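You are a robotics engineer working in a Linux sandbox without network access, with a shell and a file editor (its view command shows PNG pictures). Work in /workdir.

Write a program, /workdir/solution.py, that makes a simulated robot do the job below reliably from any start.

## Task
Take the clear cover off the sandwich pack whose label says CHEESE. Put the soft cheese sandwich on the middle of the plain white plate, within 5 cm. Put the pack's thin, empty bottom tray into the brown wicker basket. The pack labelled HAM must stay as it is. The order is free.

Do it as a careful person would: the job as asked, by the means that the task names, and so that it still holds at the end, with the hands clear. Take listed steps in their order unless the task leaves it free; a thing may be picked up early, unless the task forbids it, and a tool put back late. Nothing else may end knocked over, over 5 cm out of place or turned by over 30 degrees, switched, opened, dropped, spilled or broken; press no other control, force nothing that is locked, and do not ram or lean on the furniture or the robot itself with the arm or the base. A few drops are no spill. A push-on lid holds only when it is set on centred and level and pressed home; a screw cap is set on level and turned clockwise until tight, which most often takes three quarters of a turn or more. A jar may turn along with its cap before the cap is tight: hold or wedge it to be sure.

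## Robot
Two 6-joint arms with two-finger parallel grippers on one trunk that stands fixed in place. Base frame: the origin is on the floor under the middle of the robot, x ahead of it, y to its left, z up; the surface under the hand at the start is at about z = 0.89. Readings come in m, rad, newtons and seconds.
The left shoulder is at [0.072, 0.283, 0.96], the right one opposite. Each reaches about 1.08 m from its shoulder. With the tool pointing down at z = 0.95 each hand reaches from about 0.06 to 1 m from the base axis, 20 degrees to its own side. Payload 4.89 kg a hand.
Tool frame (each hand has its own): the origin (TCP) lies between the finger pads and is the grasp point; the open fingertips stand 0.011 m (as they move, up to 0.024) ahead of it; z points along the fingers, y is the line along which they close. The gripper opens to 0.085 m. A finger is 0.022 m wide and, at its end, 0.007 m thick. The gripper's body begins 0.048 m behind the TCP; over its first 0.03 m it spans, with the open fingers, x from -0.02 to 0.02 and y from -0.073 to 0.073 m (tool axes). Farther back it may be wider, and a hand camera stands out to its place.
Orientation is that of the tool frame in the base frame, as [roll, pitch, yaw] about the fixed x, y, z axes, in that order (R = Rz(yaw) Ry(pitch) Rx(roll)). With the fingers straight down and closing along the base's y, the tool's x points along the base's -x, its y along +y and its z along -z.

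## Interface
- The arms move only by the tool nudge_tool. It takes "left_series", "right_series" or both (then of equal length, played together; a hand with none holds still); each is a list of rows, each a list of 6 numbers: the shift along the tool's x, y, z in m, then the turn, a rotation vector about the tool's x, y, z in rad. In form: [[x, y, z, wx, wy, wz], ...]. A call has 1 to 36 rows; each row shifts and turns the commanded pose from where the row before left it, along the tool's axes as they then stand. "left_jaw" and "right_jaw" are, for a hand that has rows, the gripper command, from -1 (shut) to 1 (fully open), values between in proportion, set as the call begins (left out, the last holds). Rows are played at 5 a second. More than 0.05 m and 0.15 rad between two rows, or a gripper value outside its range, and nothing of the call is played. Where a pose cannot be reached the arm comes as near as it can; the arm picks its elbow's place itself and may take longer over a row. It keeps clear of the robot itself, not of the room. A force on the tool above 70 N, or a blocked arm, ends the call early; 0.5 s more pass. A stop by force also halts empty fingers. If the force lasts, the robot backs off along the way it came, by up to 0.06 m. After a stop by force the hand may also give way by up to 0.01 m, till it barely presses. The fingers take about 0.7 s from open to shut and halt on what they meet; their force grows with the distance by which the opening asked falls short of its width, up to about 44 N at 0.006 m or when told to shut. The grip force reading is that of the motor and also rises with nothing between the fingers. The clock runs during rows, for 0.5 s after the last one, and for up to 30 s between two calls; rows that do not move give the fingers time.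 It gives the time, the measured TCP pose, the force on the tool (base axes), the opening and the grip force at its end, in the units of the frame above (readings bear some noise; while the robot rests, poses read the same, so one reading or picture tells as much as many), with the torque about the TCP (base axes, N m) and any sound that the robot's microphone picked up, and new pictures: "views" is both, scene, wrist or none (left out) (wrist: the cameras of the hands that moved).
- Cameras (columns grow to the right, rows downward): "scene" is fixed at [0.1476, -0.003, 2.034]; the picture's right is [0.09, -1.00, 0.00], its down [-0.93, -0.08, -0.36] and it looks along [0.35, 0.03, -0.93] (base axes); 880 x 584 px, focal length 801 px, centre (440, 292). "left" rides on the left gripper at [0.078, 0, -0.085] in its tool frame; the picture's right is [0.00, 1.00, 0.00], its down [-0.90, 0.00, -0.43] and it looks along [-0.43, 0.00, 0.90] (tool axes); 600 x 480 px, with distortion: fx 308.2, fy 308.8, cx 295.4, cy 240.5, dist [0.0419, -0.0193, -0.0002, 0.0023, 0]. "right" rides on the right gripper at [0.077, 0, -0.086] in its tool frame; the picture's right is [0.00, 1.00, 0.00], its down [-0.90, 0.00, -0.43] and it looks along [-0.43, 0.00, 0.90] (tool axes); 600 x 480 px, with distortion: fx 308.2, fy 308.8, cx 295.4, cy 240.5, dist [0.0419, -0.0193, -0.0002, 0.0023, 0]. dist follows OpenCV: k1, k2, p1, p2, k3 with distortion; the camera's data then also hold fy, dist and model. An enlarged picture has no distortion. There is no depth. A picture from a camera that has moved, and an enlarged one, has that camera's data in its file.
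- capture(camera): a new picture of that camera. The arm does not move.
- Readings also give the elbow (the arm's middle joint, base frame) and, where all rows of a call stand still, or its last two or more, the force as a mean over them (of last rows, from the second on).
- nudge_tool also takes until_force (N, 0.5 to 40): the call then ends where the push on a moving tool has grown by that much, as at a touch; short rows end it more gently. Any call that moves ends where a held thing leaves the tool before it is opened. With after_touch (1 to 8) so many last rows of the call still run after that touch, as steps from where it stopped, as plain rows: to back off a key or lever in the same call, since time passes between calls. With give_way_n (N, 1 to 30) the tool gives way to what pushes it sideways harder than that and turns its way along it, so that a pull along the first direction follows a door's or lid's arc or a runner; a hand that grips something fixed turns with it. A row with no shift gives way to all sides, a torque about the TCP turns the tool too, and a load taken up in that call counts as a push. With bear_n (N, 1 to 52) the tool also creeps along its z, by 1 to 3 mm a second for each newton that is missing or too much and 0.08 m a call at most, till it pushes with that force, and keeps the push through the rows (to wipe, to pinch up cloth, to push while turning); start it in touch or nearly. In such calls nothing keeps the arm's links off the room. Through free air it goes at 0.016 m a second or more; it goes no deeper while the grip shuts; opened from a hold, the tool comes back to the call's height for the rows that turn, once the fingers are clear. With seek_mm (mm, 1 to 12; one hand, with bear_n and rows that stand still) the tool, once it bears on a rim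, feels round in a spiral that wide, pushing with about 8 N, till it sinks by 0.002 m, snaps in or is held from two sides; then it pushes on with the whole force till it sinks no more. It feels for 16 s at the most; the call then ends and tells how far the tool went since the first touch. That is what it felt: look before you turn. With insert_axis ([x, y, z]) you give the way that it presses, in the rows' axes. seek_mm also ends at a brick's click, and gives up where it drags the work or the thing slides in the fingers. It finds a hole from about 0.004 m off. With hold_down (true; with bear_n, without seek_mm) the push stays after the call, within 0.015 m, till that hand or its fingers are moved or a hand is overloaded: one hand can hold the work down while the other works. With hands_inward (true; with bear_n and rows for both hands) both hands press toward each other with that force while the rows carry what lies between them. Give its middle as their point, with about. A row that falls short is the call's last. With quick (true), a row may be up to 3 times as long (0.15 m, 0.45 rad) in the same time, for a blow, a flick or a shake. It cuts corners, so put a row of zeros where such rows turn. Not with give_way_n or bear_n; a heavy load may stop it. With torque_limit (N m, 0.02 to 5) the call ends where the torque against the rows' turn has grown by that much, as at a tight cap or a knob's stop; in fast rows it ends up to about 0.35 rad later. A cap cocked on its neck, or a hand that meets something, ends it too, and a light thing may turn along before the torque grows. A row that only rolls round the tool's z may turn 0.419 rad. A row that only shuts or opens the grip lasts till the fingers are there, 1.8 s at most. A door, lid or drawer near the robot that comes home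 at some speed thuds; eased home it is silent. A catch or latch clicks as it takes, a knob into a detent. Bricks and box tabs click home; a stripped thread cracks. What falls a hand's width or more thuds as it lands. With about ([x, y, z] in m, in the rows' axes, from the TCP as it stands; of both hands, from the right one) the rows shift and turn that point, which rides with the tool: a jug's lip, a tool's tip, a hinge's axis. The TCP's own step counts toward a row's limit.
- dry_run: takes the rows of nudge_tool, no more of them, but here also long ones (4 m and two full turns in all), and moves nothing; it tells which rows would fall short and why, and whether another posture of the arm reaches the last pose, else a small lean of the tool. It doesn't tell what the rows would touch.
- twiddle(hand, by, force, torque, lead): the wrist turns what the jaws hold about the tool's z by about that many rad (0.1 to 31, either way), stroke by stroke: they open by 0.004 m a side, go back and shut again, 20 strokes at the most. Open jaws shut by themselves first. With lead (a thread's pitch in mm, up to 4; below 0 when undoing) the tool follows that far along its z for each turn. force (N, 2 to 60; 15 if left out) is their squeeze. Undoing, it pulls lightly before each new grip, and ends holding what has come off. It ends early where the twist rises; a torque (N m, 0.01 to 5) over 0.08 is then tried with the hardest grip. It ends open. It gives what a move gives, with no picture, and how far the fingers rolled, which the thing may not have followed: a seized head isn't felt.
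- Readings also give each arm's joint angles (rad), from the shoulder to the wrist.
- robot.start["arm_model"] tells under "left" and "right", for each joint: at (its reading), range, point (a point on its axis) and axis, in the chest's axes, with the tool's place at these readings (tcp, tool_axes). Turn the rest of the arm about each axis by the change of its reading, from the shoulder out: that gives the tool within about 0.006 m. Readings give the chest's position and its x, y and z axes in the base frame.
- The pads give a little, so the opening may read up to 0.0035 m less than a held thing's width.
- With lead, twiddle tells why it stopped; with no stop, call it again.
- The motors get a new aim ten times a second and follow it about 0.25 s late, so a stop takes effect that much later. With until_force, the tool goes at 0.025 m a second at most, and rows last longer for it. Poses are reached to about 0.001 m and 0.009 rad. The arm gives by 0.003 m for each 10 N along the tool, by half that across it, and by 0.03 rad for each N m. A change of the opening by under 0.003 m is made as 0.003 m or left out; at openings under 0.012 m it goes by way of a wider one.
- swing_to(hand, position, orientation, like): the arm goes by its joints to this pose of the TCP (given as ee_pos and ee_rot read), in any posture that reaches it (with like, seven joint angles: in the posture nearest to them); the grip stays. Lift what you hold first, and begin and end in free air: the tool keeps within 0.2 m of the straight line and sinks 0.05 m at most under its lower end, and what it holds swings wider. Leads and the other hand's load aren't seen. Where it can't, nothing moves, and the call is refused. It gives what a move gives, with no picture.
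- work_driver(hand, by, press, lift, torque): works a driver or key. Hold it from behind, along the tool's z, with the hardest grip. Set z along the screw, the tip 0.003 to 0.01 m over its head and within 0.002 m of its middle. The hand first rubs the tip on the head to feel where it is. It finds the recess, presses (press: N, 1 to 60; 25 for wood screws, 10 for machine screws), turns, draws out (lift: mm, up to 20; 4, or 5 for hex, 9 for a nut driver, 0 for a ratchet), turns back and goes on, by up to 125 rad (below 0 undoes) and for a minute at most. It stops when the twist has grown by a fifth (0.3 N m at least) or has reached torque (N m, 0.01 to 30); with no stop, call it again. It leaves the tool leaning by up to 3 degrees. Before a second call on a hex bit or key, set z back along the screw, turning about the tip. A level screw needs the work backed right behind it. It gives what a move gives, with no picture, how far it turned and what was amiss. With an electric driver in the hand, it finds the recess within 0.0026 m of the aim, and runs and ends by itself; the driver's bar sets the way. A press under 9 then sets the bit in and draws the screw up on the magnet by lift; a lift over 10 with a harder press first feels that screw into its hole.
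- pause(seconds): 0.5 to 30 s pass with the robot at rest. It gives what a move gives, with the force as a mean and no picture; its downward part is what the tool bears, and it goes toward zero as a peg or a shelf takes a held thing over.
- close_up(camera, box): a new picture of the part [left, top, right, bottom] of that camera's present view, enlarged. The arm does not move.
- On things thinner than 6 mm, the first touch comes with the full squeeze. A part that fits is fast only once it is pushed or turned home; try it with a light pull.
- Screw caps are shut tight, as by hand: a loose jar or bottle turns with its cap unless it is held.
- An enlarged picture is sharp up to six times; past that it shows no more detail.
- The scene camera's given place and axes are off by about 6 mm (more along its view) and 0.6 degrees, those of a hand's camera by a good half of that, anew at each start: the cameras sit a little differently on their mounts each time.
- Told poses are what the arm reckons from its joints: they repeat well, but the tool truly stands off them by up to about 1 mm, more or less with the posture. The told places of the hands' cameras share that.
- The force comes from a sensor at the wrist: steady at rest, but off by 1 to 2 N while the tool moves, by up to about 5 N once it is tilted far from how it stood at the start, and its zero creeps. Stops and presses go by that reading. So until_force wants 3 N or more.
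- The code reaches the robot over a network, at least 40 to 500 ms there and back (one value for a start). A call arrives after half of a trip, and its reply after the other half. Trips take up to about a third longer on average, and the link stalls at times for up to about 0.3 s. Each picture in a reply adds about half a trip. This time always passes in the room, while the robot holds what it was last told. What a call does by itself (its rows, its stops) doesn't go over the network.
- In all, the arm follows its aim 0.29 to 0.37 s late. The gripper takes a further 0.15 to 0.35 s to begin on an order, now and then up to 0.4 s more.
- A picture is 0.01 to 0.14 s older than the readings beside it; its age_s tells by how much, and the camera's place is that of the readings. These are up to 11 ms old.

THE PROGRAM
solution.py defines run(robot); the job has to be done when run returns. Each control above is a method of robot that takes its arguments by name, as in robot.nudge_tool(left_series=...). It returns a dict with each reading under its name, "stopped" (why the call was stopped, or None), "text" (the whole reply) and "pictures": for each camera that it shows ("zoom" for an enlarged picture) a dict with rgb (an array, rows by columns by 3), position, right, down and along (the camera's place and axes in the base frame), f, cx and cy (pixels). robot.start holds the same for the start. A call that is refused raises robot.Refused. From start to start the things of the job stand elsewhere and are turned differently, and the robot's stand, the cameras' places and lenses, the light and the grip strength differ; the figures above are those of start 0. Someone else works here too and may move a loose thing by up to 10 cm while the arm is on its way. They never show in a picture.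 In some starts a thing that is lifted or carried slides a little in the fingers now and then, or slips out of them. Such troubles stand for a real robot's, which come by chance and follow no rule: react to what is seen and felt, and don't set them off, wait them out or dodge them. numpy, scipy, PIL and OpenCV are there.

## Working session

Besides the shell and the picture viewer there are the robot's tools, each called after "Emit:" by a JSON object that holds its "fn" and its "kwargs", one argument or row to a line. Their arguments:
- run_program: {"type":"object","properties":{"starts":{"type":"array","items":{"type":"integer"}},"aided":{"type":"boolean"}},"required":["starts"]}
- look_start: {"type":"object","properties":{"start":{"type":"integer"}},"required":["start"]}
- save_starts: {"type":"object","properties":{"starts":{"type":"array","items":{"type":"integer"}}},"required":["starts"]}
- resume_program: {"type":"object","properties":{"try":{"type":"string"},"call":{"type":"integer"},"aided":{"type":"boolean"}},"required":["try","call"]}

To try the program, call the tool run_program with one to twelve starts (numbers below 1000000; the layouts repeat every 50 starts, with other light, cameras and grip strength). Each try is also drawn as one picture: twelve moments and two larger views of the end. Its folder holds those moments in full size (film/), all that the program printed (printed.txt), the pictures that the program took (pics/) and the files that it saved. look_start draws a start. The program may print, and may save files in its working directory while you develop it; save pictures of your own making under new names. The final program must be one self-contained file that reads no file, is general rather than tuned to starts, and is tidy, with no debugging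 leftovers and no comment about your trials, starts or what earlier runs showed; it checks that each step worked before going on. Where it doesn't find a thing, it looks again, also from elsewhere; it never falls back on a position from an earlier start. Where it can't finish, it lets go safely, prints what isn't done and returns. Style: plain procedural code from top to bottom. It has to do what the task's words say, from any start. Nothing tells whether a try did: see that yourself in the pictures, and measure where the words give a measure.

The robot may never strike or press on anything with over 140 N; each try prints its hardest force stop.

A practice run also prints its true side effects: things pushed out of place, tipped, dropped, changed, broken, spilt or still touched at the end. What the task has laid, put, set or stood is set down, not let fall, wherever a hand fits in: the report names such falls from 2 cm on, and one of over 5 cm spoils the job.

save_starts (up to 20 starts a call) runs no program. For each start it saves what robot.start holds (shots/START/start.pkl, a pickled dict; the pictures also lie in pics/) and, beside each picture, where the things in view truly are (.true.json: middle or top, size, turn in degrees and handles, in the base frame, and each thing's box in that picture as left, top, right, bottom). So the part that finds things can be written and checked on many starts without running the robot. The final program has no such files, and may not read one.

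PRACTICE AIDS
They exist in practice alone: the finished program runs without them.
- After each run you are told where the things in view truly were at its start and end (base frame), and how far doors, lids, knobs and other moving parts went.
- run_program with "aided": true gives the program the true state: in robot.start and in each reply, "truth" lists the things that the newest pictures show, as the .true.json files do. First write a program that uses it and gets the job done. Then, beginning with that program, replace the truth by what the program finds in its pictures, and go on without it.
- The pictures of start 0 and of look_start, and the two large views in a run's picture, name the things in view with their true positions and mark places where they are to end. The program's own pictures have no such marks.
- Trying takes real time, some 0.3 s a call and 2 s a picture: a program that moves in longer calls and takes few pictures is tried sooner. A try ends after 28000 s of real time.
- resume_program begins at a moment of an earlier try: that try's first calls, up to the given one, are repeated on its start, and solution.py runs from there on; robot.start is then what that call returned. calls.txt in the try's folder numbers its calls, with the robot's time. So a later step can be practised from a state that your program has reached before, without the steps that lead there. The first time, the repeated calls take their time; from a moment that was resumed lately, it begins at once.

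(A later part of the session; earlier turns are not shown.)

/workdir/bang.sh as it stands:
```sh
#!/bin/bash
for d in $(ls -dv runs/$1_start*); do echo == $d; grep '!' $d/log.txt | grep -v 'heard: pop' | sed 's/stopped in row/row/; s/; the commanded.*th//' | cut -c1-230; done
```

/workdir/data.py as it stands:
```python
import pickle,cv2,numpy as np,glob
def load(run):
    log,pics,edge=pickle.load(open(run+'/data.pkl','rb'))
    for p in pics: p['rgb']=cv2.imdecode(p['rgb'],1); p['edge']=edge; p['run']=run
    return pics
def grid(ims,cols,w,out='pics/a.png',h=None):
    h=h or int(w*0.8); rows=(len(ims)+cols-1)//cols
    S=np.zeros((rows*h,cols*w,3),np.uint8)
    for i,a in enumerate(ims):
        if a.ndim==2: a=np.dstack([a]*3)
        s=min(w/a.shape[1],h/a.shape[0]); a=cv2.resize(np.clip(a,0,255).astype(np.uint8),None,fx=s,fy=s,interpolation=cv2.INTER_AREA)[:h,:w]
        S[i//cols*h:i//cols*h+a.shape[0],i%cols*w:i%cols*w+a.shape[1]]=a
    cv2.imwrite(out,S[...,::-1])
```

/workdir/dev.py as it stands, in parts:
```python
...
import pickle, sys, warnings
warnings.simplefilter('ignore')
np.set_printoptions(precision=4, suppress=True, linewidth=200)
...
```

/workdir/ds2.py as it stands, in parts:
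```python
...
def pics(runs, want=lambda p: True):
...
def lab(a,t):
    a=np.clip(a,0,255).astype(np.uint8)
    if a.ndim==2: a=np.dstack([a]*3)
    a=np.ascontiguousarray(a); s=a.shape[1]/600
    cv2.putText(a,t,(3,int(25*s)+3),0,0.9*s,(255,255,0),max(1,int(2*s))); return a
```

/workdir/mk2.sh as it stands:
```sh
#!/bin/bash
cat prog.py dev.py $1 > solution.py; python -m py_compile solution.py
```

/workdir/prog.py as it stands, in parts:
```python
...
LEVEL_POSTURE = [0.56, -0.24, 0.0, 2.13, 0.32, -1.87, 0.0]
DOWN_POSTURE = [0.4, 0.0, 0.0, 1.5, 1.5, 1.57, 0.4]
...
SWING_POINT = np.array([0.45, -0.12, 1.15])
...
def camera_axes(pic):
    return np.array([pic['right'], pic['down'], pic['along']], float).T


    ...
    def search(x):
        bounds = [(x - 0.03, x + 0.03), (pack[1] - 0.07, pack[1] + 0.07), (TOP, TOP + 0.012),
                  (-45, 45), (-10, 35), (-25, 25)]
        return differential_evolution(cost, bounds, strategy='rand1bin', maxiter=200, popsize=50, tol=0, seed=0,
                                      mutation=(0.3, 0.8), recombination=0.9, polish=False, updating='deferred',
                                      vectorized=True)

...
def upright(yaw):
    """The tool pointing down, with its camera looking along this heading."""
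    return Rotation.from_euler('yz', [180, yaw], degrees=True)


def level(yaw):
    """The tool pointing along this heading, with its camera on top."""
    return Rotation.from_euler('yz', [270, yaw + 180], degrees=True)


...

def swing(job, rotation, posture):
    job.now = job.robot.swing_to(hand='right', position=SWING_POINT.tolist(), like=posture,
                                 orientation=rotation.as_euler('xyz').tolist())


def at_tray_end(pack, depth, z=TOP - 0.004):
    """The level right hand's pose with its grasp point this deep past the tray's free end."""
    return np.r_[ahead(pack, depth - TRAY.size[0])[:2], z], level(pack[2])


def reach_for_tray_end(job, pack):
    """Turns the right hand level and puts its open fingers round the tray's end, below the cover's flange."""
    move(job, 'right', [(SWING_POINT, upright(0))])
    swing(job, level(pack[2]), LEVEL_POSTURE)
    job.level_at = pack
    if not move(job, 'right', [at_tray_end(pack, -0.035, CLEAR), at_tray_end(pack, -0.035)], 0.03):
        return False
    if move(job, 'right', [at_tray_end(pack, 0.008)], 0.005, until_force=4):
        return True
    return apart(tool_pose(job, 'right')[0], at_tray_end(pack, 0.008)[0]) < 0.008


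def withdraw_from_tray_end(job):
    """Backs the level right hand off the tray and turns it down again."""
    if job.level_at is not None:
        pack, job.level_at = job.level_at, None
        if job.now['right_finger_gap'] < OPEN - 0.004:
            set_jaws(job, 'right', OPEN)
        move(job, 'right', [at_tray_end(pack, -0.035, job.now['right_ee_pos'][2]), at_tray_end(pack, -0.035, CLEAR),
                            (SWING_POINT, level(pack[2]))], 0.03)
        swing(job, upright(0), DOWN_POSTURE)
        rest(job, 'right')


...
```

```bash
cd /workdir; python - <<'EOF'
s = open('prog.py').read()
old = s[s.index("def swing(job, rotation, posture):"):s.index("def at_tray_end(")]
new = '''def swing(job, angles, posture):
    """Turns the right hand by its joints to this roll, pitch and yaw (in degrees)."""
    job.now = job.robot.swing_to(hand='right', position=SWING_POINT.tolist(), orientation=np.radians(angles).tolist(),
                                 like=posture)


'''
s = s.replace(old, new)
s = s.replace("swing(job, level(pack[2]), LEVEL_POSTURE)", "swing(job, (180, -90, pack[2]), LEVEL_POSTURE)")
s = s.replace("swing(job, upright(0), DOWN_POSTURE)", "swing(job, (180, 0, 180), DOWN_POSTURE)")
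open('prog.py', 'w').write(s)
import numpy as np, importlib, prog as P
from scipy.spatial.transform import Rotation as R
print((R.from_euler('xyz',(180,-90,7),degrees=True).inv()*P.level(7)).magnitude(), (R.from_euler('xyz',(180,0,180),degrees=True).inv()*P.upright(0)).magnitude())
EOF
sed -i "s/^warnings.simplefilter('ignore')/warnings.simplefilter('always')/" dev.py; ./mk2.sh
```

```text
8.355534721610419e-17 2.1211504774498138e-16
```

Emit:
{"fn": "run_program", "kwargs": {
  "starts": [100,101,102,103,104,105,106,107,108,109,110,111],
  "aided": true
}}

```text
start 100: the program ran to its end; ended at 201 s after 79 calls; force stops 0; side effects: none; picture: runs/047_start100/film.png
truly, at the start (base frame, m): sandwich pack middle [0.57, -0.05, 0.894], turned -90.0 degrees; cheese sandwich middle [0.569, -0.051, 0.915]; side plate middle [0.449, 0.275, 0.9], turned 121.0 degrees; wicker basket middle [0.713, -0.303, 0.939], turned -23.0 degrees; sandwich pack cover middle [0.566, -0.05, 0.939], turned -90.0 degrees
truly, at the end (base frame, m): sandwich pack middle [0.713, -0.303, 0.9], turned -113.0 degrees; cheese sandwich middle [0.452, 0.276, 0.918]; side plate middle [0.449, 0.275, 0.9], turned 121.0 degrees; wicker basket middle [0.713, -0.303, 0.939], turned -23.0 degrees; fork middle [0.527, -0.691, 0.907], turned -37.0 degrees; fork middle [0.508, -0.715, 0.903], turned -34.0 degrees; spotted plate middle [0.5, -0.75, 0.899], turned -90.0 degrees; sandwich pack cover middle [0.706, 0.535, 0.939], turned -96.0 degrees; ham sandwich middle [0.71, 0.535, 0.916]; microwave door middle [0.675, -0.752, 1.043], turned to 0.0 degrees (shut 0.0, open 98.0); mug middle [0.67, 0.665, 0.937], turned -140.0 degrees; sandwich pack middle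 [0.71, 0.535, 0.894], turned -96.0 degrees
truly, parts that move: microwave door turns from 0 (shut) to 98 (open) degrees: 0 at the start, 0 to 0 on the way, 0 at the end; top drawer slides from 0 (shut) to 380 (open) mm: 0 at the start, 0 to 0 on the way, 0 at the end
The job is done.
solution.py:1075: ResourceWarning: unclosed file <_io.BufferedWriter name='data.pkl'>
  pickle.dump((_D['log'], _D['pics'], 0), open('data.pkl', 'wb'))
ResourceWarning: Enable tracemalloc to get the object allocation traceback
solution.py:1076: ResourceWarning: unclosed file <_io.TextIOWrapper name='log.txt' mode='w' encoding='UTF-8'>
  open('log.txt', 'w').write('\n'.join(_D['log']) + '\n')
ResourceWarning: Enable tracemalloc to get the object allocation traceback

start 101: the program ran to its end; ended at 185 s after 75 calls; force stops 0; side effects: none; picture: runs/047_start101/film.png
truly, at the start (base frame, m): sandwich pack middle [0.57, -0.05, 0.894], turned -90.0 degrees; cheese sandwich middle [0.569, -0.051, 0.915]; side plate middle [0.633, 0.18, 0.9], turned 81.0 degrees; wicker basket middle [0.763, -0.301, 0.939], turned -117.0 degrees; sandwich pack cover middle [0.566, -0.05, 0.939], turned -90.0 degrees
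truly, at the end (base frame, m): sandwich pack middle [0.76, -0.311, 0.9], turned -25.0 degrees; cheese sandwich middle [0.636, 0.181, 0.918]; side plate middle [0.633, 0.18, 0.9], turned 81.0 degrees; wicker basket middle [0.763, -0.301, 0.939], turned -117.0 degrees; fork middle [0.527, -0.691, 0.907], turned -37.0 degrees; fork middle [0.508, -0.715, 0.903], turned -34.0 degrees; spotted plate middle [0.5, -0.75, 0.899], turned -90.0 degrees; sandwich pack cover middle [0.706, 0.535, 0.939], turned -96.0 degrees; ham sandwich middle [0.71, 0.535, 0.916]; microwave door middle [0.675, -0.752, 1.043], turned to 0.0 degrees (shut 0.0, open 98.0); mug middle [0.67, 0.665, 0.937], turned -140.0 degrees; sandwich pack middle [0.71, 0.535, 0.894], turned -96.0 degrees
truly, parts that move: microwave door turns from 0 (shut) to 98 (open) degrees: 0 at the start, 0 to 0 on the way, 0 at the end
The job is done.
solution.py:1075: ResourceWarning: unclosed file <_io.BufferedWriter name='data.pkl'>
  pickle.dump((_D['log'], _D['pics'], 0), open('data.pkl', 'wb'))
ResourceWarning: Enable tracemalloc to get the object allocation traceback
solution.py:1076: ResourceWarning: unclosed file <_io.TextIOWrapper name='log.txt' mode='w' encoding='UTF-8'>
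  open('log.txt', 'w').write('\n'.join(_D['log']) + '\n')
ResourceWarning: Enable tracemalloc to get the object allocation traceback

start 102: the program ran to its end; ended at 205 s after 78 calls; force stops 0; side effects: none; picture: runs/047_start102/film.png
truly, at the start (base frame, m): sandwich pack middle [0.62, -0.1, 0.894], turned -90.0 degrees; cheese sandwich middle [0.619, -0.1, 0.915]; side plate middle [0.604, 0.155, 0.9], turned 3.0 degrees; wicker basket middle [0.765, -0.407, 0.939], turned 22.0 degrees; sandwich pack cover middle [0.616, -0.1, 0.939], turned -90.0 degrees
truly, at the end (base frame, m): sandwich pack middle [0.758, -0.41, 0.9], turned -68.0 degrees; cheese sandwich middle [0.607, 0.154, 0.918]; side plate middle [0.604, 0.155, 0.9], turned 3.0 degrees; wicker basket middle [0.765, -0.407, 0.939], turned 22.0 degrees; fork middle [0.577, -0.741, 0.907], turned -37.0 degrees; fork middle [0.559, -0.765, 0.903], turned -34.0 degrees; mug middle [0.72, 0.615, 0.937], turned -140.0 degrees; sandwich pack cover middle [0.756, 0.485, 0.939], turned -96.0 degrees; spotted plate middle [0.55, -0.8, 0.899], turned -90.0 degrees; ham sandwich middle [0.76, 0.485, 0.916]
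truly, parts that move: microwave door turns from 0 (shut) to 98 (open) degrees: 0 at the start, 0 to 0 on the way, 0 at the end
The job is done.
solution.py:1075: ResourceWarning: unclosed file <_io.BufferedWriter name='data.pkl'>
  pickle.dump((_D['log'], _D['pics'], 0), open('data.pkl', 'wb'))
ResourceWarning: Enable tracemalloc to get the object allocation traceback
solution.py:1076: ResourceWarning: unclosed file <_io.TextIOWrapper name='log.txt' mode='w' encoding='UTF-8'>
  open('log.txt', 'w').write('\n'.join(_D['log']) + '\n')
ResourceWarning: Enable tracemalloc to get the object allocation traceback

start 103: the program ran to its end; ended at 204 s after 80 calls; force stops 0; side effects: none; picture: runs/047_start103/film.png
truly, at the start (base frame, m): sandwich pack middle [0.62, -0.05, 0.894], turned -90.0 degrees; cheese sandwich middle [0.619, -0.051, 0.915]; side plate middle [0.601, 0.15, 0.9], turned -100.0 degrees; wicker basket middle [0.617, -0.365, 0.939], turned 55.0 degrees
truly, at the end (base frame, m): sandwich pack middle [0.618, -0.365, 0.9], turned -35.0 degrees; cheese sandwich middle [0.605, 0.15, 0.918]; side plate middle [0.601, 0.15, 0.9], turned -100.0 degrees; wicker basket middle [0.617, -0.365, 0.939], turned 55.0 degrees; fork middle [0.577, -0.691, 0.907], turned -37.0 degrees; fork middle [0.558, -0.715, 0.903], turned -34.0 degrees; spotted plate middle [0.55, -0.75, 0.899], turned -90.0 degrees; sandwich pack cover middle [0.756, 0.535, 0.939], turned -96.0 degrees; ham sandwich middle [0.76, 0.535, 0.916]
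truly, parts that move: microwave door turns from 0 (shut) to 98 (open) degrees: 0 at the start, 0 to 0 on the way, 0 at the end
The job is done.
solution.py:1075: ResourceWarning: unclosed file <_io.BufferedWriter name='data.pkl'>
  pickle.dump((_D['log'], _D['pics'], 0), open('data.pkl', 'wb'))
ResourceWarning: Enable tracemalloc to get the object allocation traceback
solution.py:1076: ResourceWarning: unclosed file <_io.TextIOWrapper name='log.txt' mode='w' encoding='UTF-8'>
  open('log.txt', 'w').write('\n'.join(_D['log']) + '\n')
ResourceWarning: Enable tracemalloc to get the object allocation traceback

start 104: the program ran to its end; ended at 183 s after 76 calls; force stops 0; side effects: none; picture: runs/047_start104/film.png
truly, at the start (base frame, m): sandwich pack middle [0.67, -0.05, 0.894], turned -90.0 degrees; cheese sandwich middle [0.669, -0.05, 0.915]; side plate middle [0.56, 0.4, 0.9], turned -121.0 degrees; wicker basket middle [0.781, -0.329, 0.939], turned 168.0 degrees; sandwich pack cover middle [0.666, -0.05, 0.939], turned -90.0 degrees
truly, at the end (base frame, m): sandwich pack middle [0.78, -0.329, 0.9], turned -101.0 degrees; cheese sandwich middle [0.563, 0.399, 0.918]; side plate middle [0.56, 0.4, 0.9], turned -121.0 degrees; wicker basket middle [0.781, -0.329, 0.939], turned 168.0 degrees; fork middle [0.627, -0.691, 0.907], turned -37.0 degrees; fork middle [0.609, -0.715, 0.903], turned -34.0 degrees; spotted plate middle [0.6, -0.75, 0.899], turned -90.0 degrees
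truly, parts that move: microwave door turns from 0 (shut) to 98 (open) degrees: 0 at the start, 0 to 0 on the way, 0 at the end; top drawer slides from 0 (shut) to 380 (open) mm: 0 at the start, 0 to 0 on the way, 0 at the end
The job is done.
solution.py:1075: ResourceWarning: unclosed file <_io.BufferedWriter name='data.pkl'>
  pickle.dump((_D['log'], _D['pics'], 0), open('data.pkl', 'wb'))
ResourceWarning: Enable tracemalloc to get the object allocation traceback
solution.py:1076: ResourceWarning: unclosed file <_io.TextIOWrapper name='log.txt' mode='w' encoding='UTF-8'>
  open('log.txt', 'w').write('\n'.join(_D['log']) + '\n')
ResourceWarning: Enable tracemalloc to get the object allocation traceback

start 105: the program ran to its end; ended at 191 s after 78 calls; force stops 0; side effects: none; picture: runs/047_start105/film.png
truly, at the start (base frame, m): sandwich pack middle [0.67, -0.1, 0.894], turned -90.0 degrees; cheese sandwich middle [0.669, -0.101, 0.915]; side plate middle [0.694, 0.113, 0.9], turned -29.0 degrees; wicker basket middle [0.687, -0.413, 0.939], turned -159.0 degrees
truly, at the end (base frame, m): sandwich pack middle [0.686, -0.412, 0.9], turned -68.0 degrees; cheese sandwich middle [0.697, 0.113, 0.918]; side plate middle [0.694, 0.113, 0.9], turned -29.0 degrees; wicker basket middle [0.687, -0.413, 0.939], turned -159.0 degrees; fork middle [0.627, -0.741, 0.907], turned -37.0 degrees; fork middle [0.608, -0.765, 0.903], turned -34.0 degrees
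truly, parts that move: microwave door turns from 0 (shut) to 98 (open) degrees: 0 at the start, 0 to 0 on the way, 0 at the end
The job is done.
solution.py:1075: ResourceWarning: unclosed file <_io.BufferedWriter name='data.pkl'>
  pickle.dump((_D['log'], _D['pics'], 0), open('data.pkl', 'wb'))
ResourceWarning: Enable tracemalloc to get the object allocation traceback
solution.py:1076: ResourceWarning: unclosed file <_io.TextIOWrapper name='log.txt' mode='w' encoding='UTF-8'>
  open('log.txt', 'w').write('\n'.join(_D['log']) + '\n')
ResourceWarning: Enable tracemalloc to get the object allocation traceback

start 106: the program ran to its end; ended at 216 s after 81 calls; force stops 0; side effects: none; picture: runs/047_start106/film.png
truly, at the start (base frame, m): sandwich pack middle [0.67, -0.15, 0.894], turned -90.0 degrees; cheese sandwich middle [0.669, -0.151, 0.915]; side plate middle [0.836, 0.131, 0.9], turned 93.0 degrees; wicker basket middle [0.743, -0.501, 0.939], turned -92.0 degrees; sandwich pack cover middle [0.666, -0.15, 0.939], turned -90.0 degrees
truly, at the end (base frame, m): sandwich pack middle [0.741, -0.516, 0.9], turned -2.0 degrees; cheese sandwich middle [0.838, 0.131, 0.918]; side plate middle [0.836, 0.131, 0.9], turned 93.0 degrees; wicker basket middle [0.743, -0.501, 0.939], turned -92.0 degrees
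truly, parts that move: microwave door turns from 0 (shut) to 98 (open) degrees: 0 at the start, 0 to 0 on the way, 0 at the end
The job is done.
solution.py:1075: ResourceWarning: unclosed file <_io.BufferedWriter name='data.pkl'>
  pickle.dump((_D['log'], _D['pics'], 0), open('data.pkl', 'wb'))
ResourceWarning: Enable tracemalloc to get the object allocation traceback
solution.py:1076: ResourceWarning: unclosed file <_io.TextIOWrapper name='log.txt' mode='w' encoding='UTF-8'>
  open('log.txt', 'w').write('\n'.join(_D['log']) + '\n')
ResourceWarning: Enable tracemalloc to get the object allocation traceback

start 107: the program ran to its end; ended at 193 s after 79 calls; force stops 0; side effects: none; picture: runs/047_start107/film.png
truly, at the start (base frame, m): sandwich pack middle [0.57, -0.1, 0.894], turned -90.0 degrees; cheese sandwich middle [0.569, -0.101, 0.915]; side plate middle [0.65, 0.072, 0.9], turned 83.0 degrees; wicker basket middle [0.66, -0.319, 0.939], turned 48.0 degrees; sandwich pack cover middle [0.566, -0.1, 0.939], turned -90.0 degrees
truly, at the end (base frame, m): sandwich pack middle [0.662, -0.318, 0.9], turned -43.0 degrees; cheese sandwich middle [0.655, 0.071, 0.918]; side plate middle [0.65, 0.072, 0.9], turned 83.0 degrees; wicker basket middle [0.66, -0.319, 0.939], turned 48.0 degrees; fork middle [0.527, -0.741, 0.907], turned -37.0 degrees; sandwich pack cover middle [0.706, 0.485, 0.939], turned -96.0 degrees; mug middle [0.67, 0.615, 0.937], turned -140.0 degrees; fork middle [0.508, -0.765, 0.903], turned -34.0 degrees; ham sandwich middle [0.71, 0.485, 0.916]; sandwich pack middle [0.71, 0.485, 0.894], turned -96.0 degrees; spotted plate middle [0.5, -0.8, 0.899], turned -90.0 degrees; microwave door middle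 [0.675, -0.802, 1.043], turned to 0.0 degrees (shut 0.0, open 98.0)
truly, parts that move: microwave door turns from 0 (shut) to 98 (open) degrees: 0 at the start, 0 to 0 on the way, 0 at the end
The job is done.
solution.py:1075: ResourceWarning: unclosed file <_io.BufferedWriter name='data.pkl'>
  pickle.dump((_D['log'], _D['pics'], 0), open('data.pkl', 'wb'))
ResourceWarning: Enable tracemalloc to get the object allocation traceback
solution.py:1076: ResourceWarning: unclosed file <_io.TextIOWrapper name='log.txt' mode='w' encoding='UTF-8'>
  open('log.txt', 'w').write('\n'.join(_D['log']) + '\n')
ResourceWarning: Enable tracemalloc to get the object allocation traceback

start 108: the program ran to its end; ended at 212 s after 79 calls; force stops 0; side effects: none; picture: runs/047_start108/film.png
truly, at the start (base frame, m): sandwich pack middle [0.62, -0.15, 0.894], turned -90.0 degrees; cheese sandwich middle [0.619, -0.15, 0.915]; side plate middle [0.578, 0.04, 0.9], turned 36.0 degrees; wicker basket middle [0.794, -0.47, 0.939], turned -23.0 degrees; sandwich pack cover middle [0.616, -0.15, 0.939], turned -90.0 degrees
truly, at the end (base frame, m): sandwich pack middle [0.794, -0.469, 0.9], turned -113.0 degrees; cheese sandwich middle [0.582, 0.039, 0.918]; side plate middle [0.578, 0.04, 0.9], turned 36.0 degrees; wicker basket middle [0.794, -0.47, 0.939], turned -23.0 degrees; mug middle [0.72, 0.565, 0.937], turned -140.0 degrees; sandwich pack cover middle [0.756, 0.435, 0.939], turned -96.0 degrees; fork middle [0.577, -0.791, 0.907], turned -37.0 degrees; ham sandwich middle [0.76, 0.435, 0.916]
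truly, parts that move: microwave door turns from 0 (shut) to 98 (open) degrees: 0 at the start, 0 to 0 on the way, 0 at the end
The job is done.
solution.py:1075: ResourceWarning: unclosed file <_io.BufferedWriter name='data.pkl'>
  pickle.dump((_D['log'], _D['pics'], 0), open('data.pkl', 'wb'))
ResourceWarning: Enable tracemalloc to get the object allocation traceback
solution.py:1076: ResourceWarning: unclosed file <_io.TextIOWrapper name='log.txt' mode='w' encoding='UTF-8'>
  open('log.txt', 'w').write('\n'.join(_D['log']) + '\n')
ResourceWarning: Enable tracemalloc to get the object allocation traceback

start 109: the program ran to its end; ended at 209 s after 87 calls; force stops 0; side effects: none; picture: runs/047_start109/film.png
truly, at the start (base frame, m): sandwich pack middle [0.62, -0.15, 0.894], turned -90.0 degrees; cheese sandwich middle [0.619, -0.151, 0.915]; side plate middle [0.723, 0.174, 0.9], turned 169.0 degrees; wicker basket middle [0.799, -0.409, 0.939], turned 56.0 degrees; sandwich pack cover middle [0.616, -0.15, 0.939], turned -90.0 degrees
truly, at the end (base frame, m): sandwich pack middle [0.8, -0.407, 0.9], turned -35.0 degrees; cheese sandwich middle [0.728, 0.173, 0.918]; side plate middle [0.723, 0.174, 0.9], turned 169.0 degrees; wicker basket middle [0.799, -0.409, 0.939], turned 56.0 degrees; mug middle [0.72, 0.565, 0.937], turned -140.0 degrees; sandwich pack cover middle [0.756, 0.435, 0.939], turned -96.0 degrees; fork middle [0.577, -0.791, 0.907], turned -37.0 degrees; ham sandwich middle [0.76, 0.435, 0.916]
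truly, parts that move: microwave door turns from 0 (shut) to 98 (open) degrees: 0 at the start, 0 to 0 on the way, 0 at the end; top drawer slides from 0 (shut) to 380 (open) mm: 0 at the start, 0 to 0 on the way, 0 at the end
The job is done.
solution.py:1075: ResourceWarning: unclosed file <_io.BufferedWriter name='data.pkl'>
  pickle.dump((_D['log'], _D['pics'], 0), open('data.pkl', 'wb'))
ResourceWarning: Enable tracemalloc to get the object allocation traceback
solution.py:1076: ResourceWarning: unclosed file <_io.TextIOWrapper name='log.txt' mode='w' encoding='UTF-8'>
  open('log.txt', 'w').write('\n'.join(_D['log']) + '\n')
ResourceWarning: Enable tracemalloc to get the object allocation traceback

start 110: the program ran to its end; ended at 209 s after 78 calls; force stops 0; side effects: none; picture: runs/047_start110/film.png
truly, at the start (base frame, m): sandwich pack middle [0.62, -0.15, 0.894], turned -90.0 degrees; cheese sandwich middle [0.619, -0.151, 0.915]; side plate middle [0.72, 0.157, 0.9], turned -68.0 degrees; wicker basket middle [0.737, -0.435, 0.939], turned 65.0 degrees; sandwich pack cover middle [0.616, -0.15, 0.939], turned -90.0 degrees
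truly, at the end (base frame, m): sandwich pack middle [0.737, -0.433, 0.9], turned -26.0 degrees; cheese sandwich middle [0.724, 0.155, 0.918]; side plate middle [0.72, 0.157, 0.9], turned -68.0 degrees; wicker basket middle [0.737, -0.435, 0.939], turned 65.0 degrees; mug middle [0.72, 0.565, 0.937], turned -140.0 degrees; sandwich pack cover middle [0.756, 0.435, 0.939], turned -96.0 degrees; fork middle [0.577, -0.791, 0.907], turned -37.0 degrees; ham sandwich middle [0.76, 0.435, 0.916]
truly, parts that move: microwave door turns from 0 (shut) to 98 (open) degrees: 0 at the start, 0 to 0 on the way, 0 at the end
The job is done.
solution.py:1075: ResourceWarning: unclosed file <_io.BufferedWriter name='data.pkl'>
  pickle.dump((_D['log'], _D['pics'], 0), open('data.pkl', 'wb'))
ResourceWarning: Enable tracemalloc to get the object allocation traceback
solution.py:1076: ResourceWarning: unclosed file <_io.TextIOWrapper name='log.txt' mode='w' encoding='UTF-8'>
  open('log.txt', 'w').write('\n'.join(_D['log']) + '\n')
ResourceWarning: Enable tracemalloc to get the object allocation traceback

start 111: the program ran to its end; ended at 216 s after 78 calls; force stops 0; side effects: none; picture: runs/047_start111/film.png
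truly, at the start (base frame, m): sandwich pack middle [0.62, -0.05, 0.894], turned -90.0 degrees; cheese sandwich middle [0.619, -0.05, 0.915]; side plate middle [0.678, 0.267, 0.9], turned 170.0 degrees; wicker basket middle [0.827, -0.32, 0.939], turned 76.0 degrees; sandwich pack cover middle [0.616, -0.05, 0.939], turned -90.0 degrees
truly, at the end (base frame, m): sandwich pack middle [0.828, -0.318, 0.9], turned -14.0 degrees; cheese sandwich middle [0.681, 0.266, 0.918]; side plate middle [0.678, 0.267, 0.9], turned 170.0 degrees; wicker basket middle [0.827, -0.32, 0.939], turned 76.0 degrees; fork middle [0.577, -0.691, 0.907], turned -37.0 degrees; fork middle [0.559, -0.715, 0.903], turned -34.0 degrees; spotted plate middle [0.55, -0.75, 0.899], turned -90.0 degrees; sandwich pack cover middle [0.756, 0.535, 0.939], turned -96.0 degrees; ham sandwich middle [0.76, 0.535, 0.916]
truly, parts that move: microwave door turns from 0 (shut) to 98 (open) degrees: 0 at the start, 0 to 0 on the way, 0 at the end; top drawer slides from 0 (shut) to 380 (open) mm: 0 at the start, 0 to 0 on the way, 0 at the end
The job is done.
solution.py:1075: ResourceWarning: unclosed file <_io.BufferedWriter name='data.pkl'>
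  pickle.dump((_D['log'], _D['pics'], 0), open('data.pkl', 'wb'))
ResourceWarning: Enable tracemalloc to get the object allocation traceback
solution.py:1076: ResourceWarning: unclosed file <_io.TextIOWrapper name='log.txt' mode='w' encoding='UTF-8'>
  open('log.txt', 'w').write('\n'.join(_D['log']) + '\n')
ResourceWarning: Enable tracemalloc to get the object allocation traceback
```

```bash
cd /workdir; sed -i "/^warnings.simplefilter/d" dev.py; ./bang.sh 047 | cut -c1-220; grep -h "still_there\|calibrate " runs/047_start*/log.txt | grep -v "<" | awk '{print $4,$5,$6,$8}' | sort | awk '{k=$1" "$2" "$3; n[k]++; if(!(k in m)||$4<m[k])m[k]=$4} END{for(k in n)print k,n[k],m[k]}'
```

```text
== runs/047_start100
== runs/047_start101
 69  175.8 ! move<carry<put_tray_in_basket L [0.3808, 0.4805, 1.1492] 0.0853 0.0 R [0.7365, -0.3555, 1.0671] 0.0634 0.1 row 23 (right hand): the held thing left the toolud
 69  175.8 ! carry  False 
== runs/047_start102
 72  193.6 ! move<lower<lower_tray_into_basket<put_tray_in_basket L [0.3786, 0.4788, 1.1491] 0.0849 0.1 R [0.7098, -0.4291, 0.9579] 0.0627 0.1 row 13 (right hand): the held thing left the tool
 72  193.6 ! lower  False 
== runs/047_start103
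== runs/047_start104
== runs/047_start105
== runs/047_start106
 75  205.7 ! move<lower<lower_tray_into_basket<put_tray_in_basket L [0.3794, 0.4785, 1.1502] 0.0853 0.0 R [0.7397, -0.5594, 0.988] 0.0628 0.0 row 7 (right hand): the held thing left the toole
 75  205.7 ! lower  False 
== runs/047_start107
== runs/047_start108
== runs/047_start109
== runs/047_start110
== runs/047_start111
 54  151.2 ! set_jaws<squeeze_gently<grasp<put_sandwich_on_plate L [0.4288, -0.0502, 0.9335] 0.0533 0.1 R [0.3811, -0.48, 1.15] 0.0853 0.1 row 2 (left hand): the held thing left the toole 
calibrate plate True 12 -3.726
still_there tray True 24 0.96
still_there sandwich True 24 0.90
calibrate cover True 12 -2.9334
still_there basket True 11 0.95
still_there cover True 25 0.79
```

View /workdir/runs/047_start106/film.png

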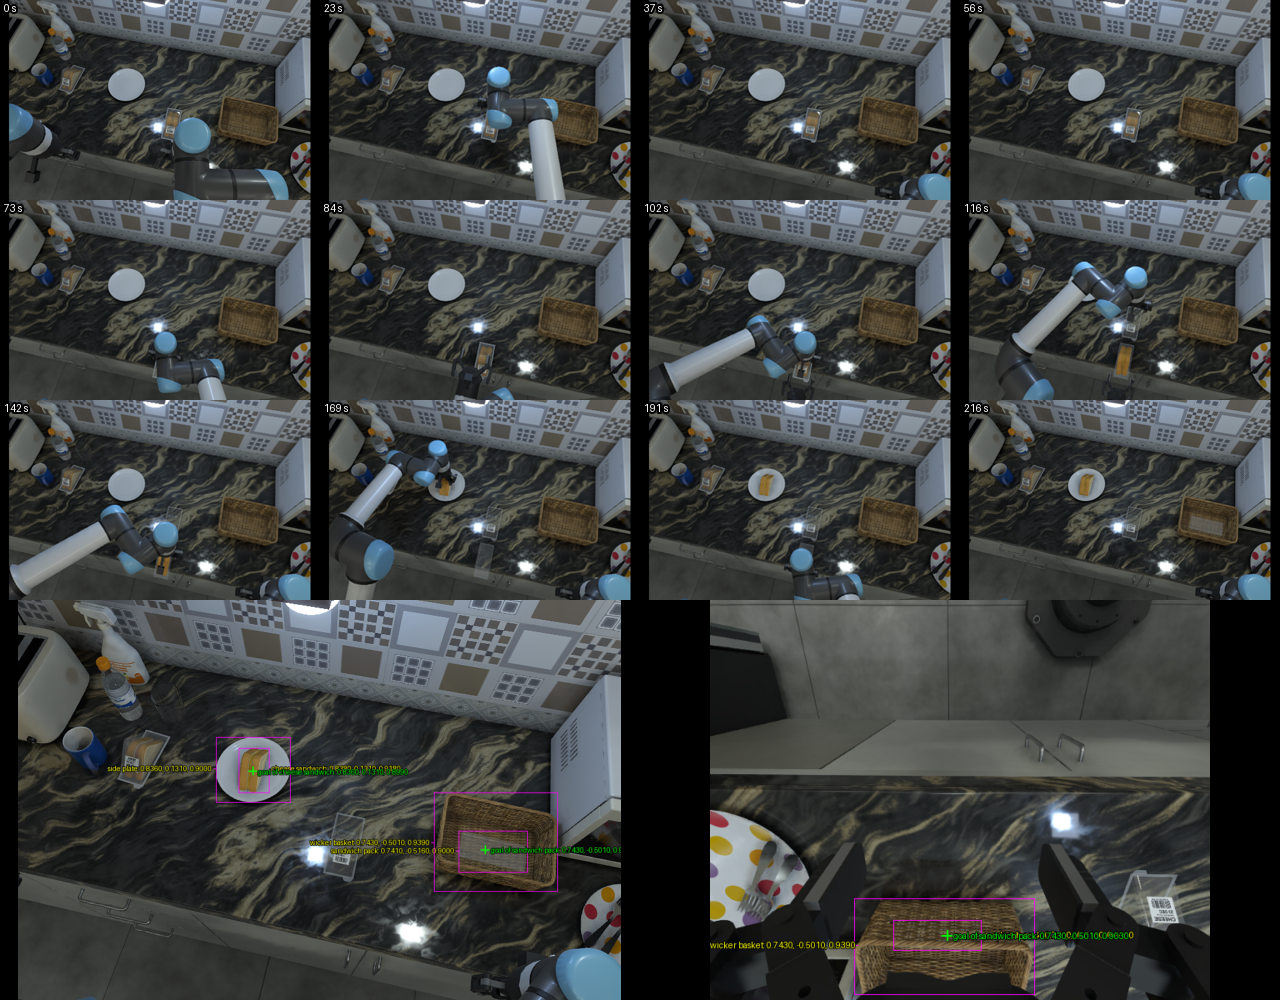

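```bash
cd /workdir; cat > t22.py <<'EOF'
from ds2 import *
import sys
from PIL import Image
ims=[]
for d in sorted(glob.glob('runs/%s_start*'%sys.argv[1]), key=lambda d:int(d.split('start')[1])):
    for q in pics([d[5:]], lambda p: 'put_tray' in p['tag'] and ('carry' in p['tag'] or 'lower' in p['tag'])):
        t=q['K']['sandwich pack']; ax=P.camera_axes(q)
        cam=q['position']; 
        print(d[9:],q['n'],q['tag'].split('/')[-3:], 'cam z-tray z %.4f'%(cam[2]-t['centre'][2]), 'dist %.4f'%np.hypot(*(cam[:2]-t['centre'][:2])), t.get('tilt'), q['gap'])
        if d[14:] in sys.argv[2:]: ims.append(lab(q['rgb'],d[9:]+' '+str(q['n'])))
if ims:
    while len(ims)%3: ims.append(ims[0]*0)
    Image.fromarray(np.vstack([np.hstack(ims[i:i+3]) for i in range(0,len(ims),3)])).resize((1500,400*len(ims)//3)).save('pics/a.png')
EOF
python t22.py 047 101 102 106; grep -h "put_tray" runs/047_start10[126]/log.txt | grep "set_jaws<grasp\|carry\|lower" | cut -c1-60,100-200
```

```text
start100 69 ['grasp', 'lower', 'move'] cam z-tray z 0.0800 dist 0.1354 0 0.0853
start100 71 ['put_tray_in_basket', 'carry', 'move'] cam z-tray z 0.0784 dist 0.1363 1 0.0701
start100 72 ['lower_tray_into_basket', 'carry', 'move'] cam z-tray z 0.0792 dist 0.1358 1 0.0701
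start101 67 ['grasp', 'lower', 'move'] cam z-tray z 0.0805 dist 0.1389 0 0.0853
start101 69 ['put_tray_in_basket', 'carry', 'move'] cam z-tray z 0.2495 dist 0.1291 0 0.0634
start102 68 ['grasp', 'lower', 'move'] cam z-tray z 0.0826 dist 0.1372 0 0.0852
start102 70 ['put_tray_in_basket', 'carry', 'move'] cam z-tray z 0.0865 dist 0.1380 3 0.0696
start102 71 ['lower_tray_into_basket', 'carry', 'move'] cam z-tray z 0.0901 dist 0.1370 6 0.0696
start103 70 ['grasp', 'lower', 'move'] cam z-tray z 0.0861 dist 0.1359 0 0.0851
start103 72 ['put_tray_in_basket', 'carry', 'move'] cam z-tray z 0.0985 dist 0.1371 11 0.0696
start103 73 ['lower_tray_into_basket', 'carry', 'move'] cam z-tray z 0.0977 dist 0.1373 11 0.0696
start104 66 ['grasp', 'lower', 'move'] cam z-tray z 0.0855 dist 0.1369 0 0.0853
start104 68 ['put_tray_in_basket', 'carry', 'move'] cam z-tray z 0.0902 dist 0.1373 4 0.0695
start104 69 ['lower_tray_into_basket', 'carry', 'move'] cam z-tray z 0.0882 dist 0.1377 3 0.0695
start105 68 ['grasp', 'lower', 'move'] cam z-tray z 0.0767 dist 0.1392 0 0.0851
start105 70 ['put_tray_in_basket', 'carry', 'move'] cam z-tray z 0.0813 dist 0.1396 4 0.0695
start105 71 ['lower_tray_into_basket', 'carry', 'move'] cam z-tray z 0.0812 dist 0.1400 4 0.0695
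start106 71 ['grasp', 'lower', 'move'] cam z-tray z 0.0865 dist 0.1421 0 0.0853
start106 73 ['put_tray_in_basket', 'carry', 'move'] cam z-tray z 0.0892 dist 0.1403 3 0.0695
start106 74 ['lower_tray_into_basket', 'carry', 'move'] cam z-tray z 0.0886 dist 0.1403 2 0.0695
start107 69 ['grasp', 'lower', 'move'] cam z-tray z 0.0829 dist 0.1380 0 0.0852
start107 71 ['put_tray_in_basket', 'carry', 'move'] cam z-tray z 0.0879 dist 0.1383 5 0.0696
start107 72 ['lower_tray_into_basket', 'carry', 'move'] cam z-tray z 0.0894 dist 0.1376 5 0.0696
start108 69 ['grasp', 'lower', 'move'] cam z-tray z 0.0826 dist 0.1339 0 0.0851
start108 71 ['put_tray_in_basket', 'carry', 'move'] cam z-tray z 0.0812 dist 0.1355 1 0.07
start108 72 ['lower_tray_into_basket', 'carry', 'move'] cam z-tray z 0.0816 dist 0.1358 1 0.07
start109 77 ['grasp', 'lower', 'move'] cam z-tray z 0.0855 dist 0.1373 0 0.0852
start109 79 ['put_tray_in_basket', 'carry', 'move'] cam z-tray z 0.0907 dist 0.1364 4 0.0696
start109 80 ['lower_tray_into_basket', 'carry', 'move'] cam z-tray z 0.0907 dist 0.1374 4 0.0696
start110 68 ['grasp', 'lower', 'move'] cam z-tray z 0.0794 dist 0.1370 0 0.0853
start110 70 ['put_tray_in_basket', 'carry', 'move'] cam z-tray z 0.0790 dist 0.1368 1 0.0698
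start110 71 ['lower_tray_into_basket', 'carry', 'move'] cam z-tray z 0.0787 dist 0.1369 1 0.0698
start111 68 ['grasp', 'lower', 'move'] cam z-tray z 0.0812 dist 0.1340 0 0.0853
start111 70 ['put_tray_in_basket', 'carry', 'move'] cam z-tray z 0.0797 dist 0.1374 1 0.0701
start111 71 ['lower_tray_into_basket', 'carry', 'move'] cam z-tray z 0.0807 dist 0.1371 1 0.0701
 67  168.3 . move<lower<grasp<put_tray_in_basket L [0.3806, 0.0516, 0.8921] 0.0853 0.0 
 68  170.5 . set_jaws<grasp<put_tray_in_basket L [0.3806, 0.0516, 0.8922] 0.0695 18.8 
 69  175.8 ! move<carry<put_tray_in_basket L [0.3808, 0.4805, 1.0671] 0.0634 0.1 stopped in row 23 (right hand): the held thing left the tool; the commanded pose
 68  180.6 . move<lower<grasp<put_tray_in_basket L [0.3786, 0.0981, 0.8926] 0.0852 0.0 
 69  182.9 . set_jaws<grasp<put_tray_in_basket L [0.3786, 0.0981, 0.8927] 0.0696 25.7 
 70  188.2 . move<carry<put_tray_in_basket L [0.3786, 0.4788 1.0681] 0.0696 25.2 
 71  190.1 . move<carry<lower_tray_into_basket<put_tray_in_b 0.0 R [0.7099, -0.4288, 1.0195] 0.0696 24.6 
 72  193.6 ! move<lower<lower_tray_into_basket<put_tray_in_b 0.1 R [0.7098, -0.4291, 0.9579] 0.0627 0.1 stopped in row 13 (right hand): the held thing left the t
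 71  194.3 . move<lower<grasp<put_tray_in_basket L [0.3794, 0.1479, 0.8918] 0.0853 0.0 
 72  196.5 . set_jaws<grasp<put_tray_in_basket L [0.3794, 0.1478, 0.8917] 0.0695 19.4 
 73  201.8 . move<carry<put_tray_in_basket L [0.3794, 0.4786, 1.0685] 0.0695 19.3 
 74  203.6 . move<carry<lower_tray_into_basket<put_tray_in_b 0.0 R [0.7396, -0.5594, 1.0198] 0.0695 19.3 
 75  205.7 ! move<lower<lower_tray_into_basket<put_tray_in_b 0.0 R [0.7397, -0.5594, 0.988] 0.0628 0.0 stopped in row 7 (right hand): the held thing left the too
```

View /workdir/pics/a.png

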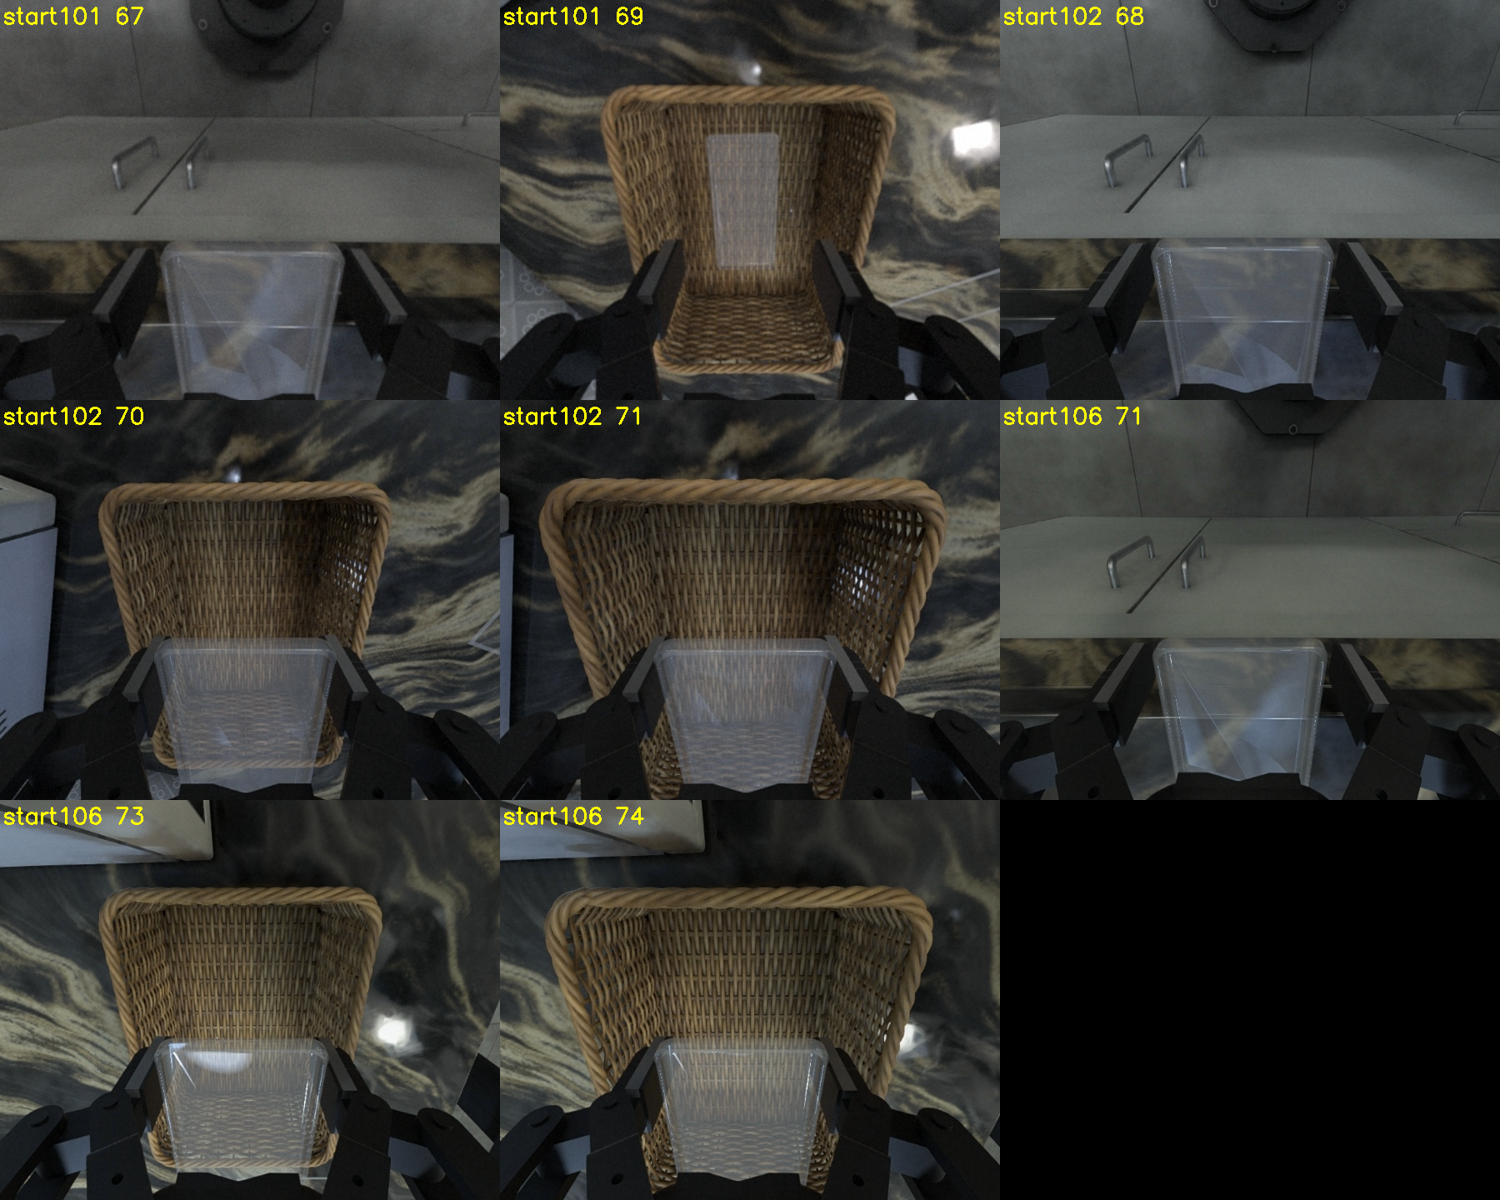

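```bash
cd /workdir; python - <<'EOF'
from ds2 import *
import re
for R in ('042','046','047'):
  for d in sorted(glob.glob('runs/%s_start*'%R), key=lambda d:int(d.split('start')[1])):
    L=[l for l in open(d+'/log.txt') if 'put_tray' in l and ('set_jaws<grasp' in l or 'carry' in l or 'lower<lower_tray' in l)]
    F=[re.search(r'R \[(.*?)\] (\S+) (\S+)',l).group(2,3) for l in L]
    T=[q['K']['sandwich pack'] for q in pics([d[5:]], lambda p: 'put_tray' in p['tag'] and 'carry' in p['tag'])]
    print(d[5:],' '.join('/'.join(f) for f in F),[t.get('tilt') for t in T], 'LOST' if any('left the tool' in l for l in L) else '')
print(T[0])
EOF
```

```text
042_start8 0.07/20.7 0.07/20.9 0.07/21.3 0.07/20.5 [1, 0] 
042_start24 0.0696/16.6 0.0696/17.1 0.0696/17.5 0.0696/17.7 [1, 1] 
042_start28 0.0698/22.5 0.0698/21.8 0.0698/21.7 0.0698/22.3 [1, 0] 
042_start36 0.0696/19.5 0.0696/19.9 0.0696/20.2 0.0696/20.5 [1, 1] 
042_start52 0.0699/21.4 0.0697/21.3 0.0697/21.2 0.0697/21.3 [10, 9] 
042_start60 0.0699/19.2 0.0696/18.6 0.0696/19.2 0.0696/18.4 [2, 2] 
046_start0 0.07/34.3 0.07/33.9 0.07/33.2 [0, 1, 0] 
046_start3 0.07/35.4 0.07/35.6 0.07/35.8 [0, 1] 
046_start5 0.0695/19.6 0.0695/19.2 0.0695/19.3 [1, 1] 
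046_start9 0.07/18.3 0.07/18.7 0.07/18.8 [1, 0, 0] 
046_start14 0.0695/21.5 0.0695/21.3 0.0695/21.4 [1, 1] 
046_start16  [] 
046_start21 0.0699/22.6 0.0699/21.8 0.0696/21.9 [1, 1] 
046_start24 0.0696/17.3 0.0696/17.4 0.0696/17.3 [3, 2] 
047_start100 0.0701/15.5 0.0701/15.6 0.0701/15.8 0.0701/15.3 [1, 1] 
047_start101 0.0695/18.8 0.0634/0.1 [0] LOST
047_start102 0.0696/25.7 0.0696/25.2 0.0696/24.6 0.0627/0.1 [3, 6] LOST
047_start103 0.0696/18.0 0.0696/18.5 0.0696/18.3 0.0696/18.4 [11, 11] 
047_start104 0.07/23.7 0.0695/23.8 0.0695/23.2 0.0695/23.1 [4, 3] 
047_start105 0.0695/18.4 0.0695/18.8 0.0695/19.0 0.0695/18.6 [4, 4] 
047_start106 0.0695/19.4 0.0695/19.3 0.0695/19.3 0.0628/0.0 [3, 2] LOST
047_start107 0.0696/18.4 0.0696/18.9 0.0696/19.1 0.0696/18.7 [5, 5] 
047_start108 0.07/21.5 0.07/21.1 0.07/21.0 0.07/21.7 [1, 1] 
047_start109 0.0701/22.5 0.0696/21.5 0.0696/21.6 0.0696/22.1 [4, 4] 
047_start110 0.0698/20.3 0.0698/20.7 0.0698/20.4 0.0698/20.6 [1, 1] 
047_start111 0.0701/21.4 0.0701/21.6 0.0701/20.9 0.0701/21.0 [1, 1] 
{'name': 'sandwich pack', 'centre': [0.828, -0.319, 1.07], 'size': [0.07, 0.162, 0.009], 'yaw': -14.0, 'tilt': 1, 'foot_top_z': [1.064, 1.075]}
```

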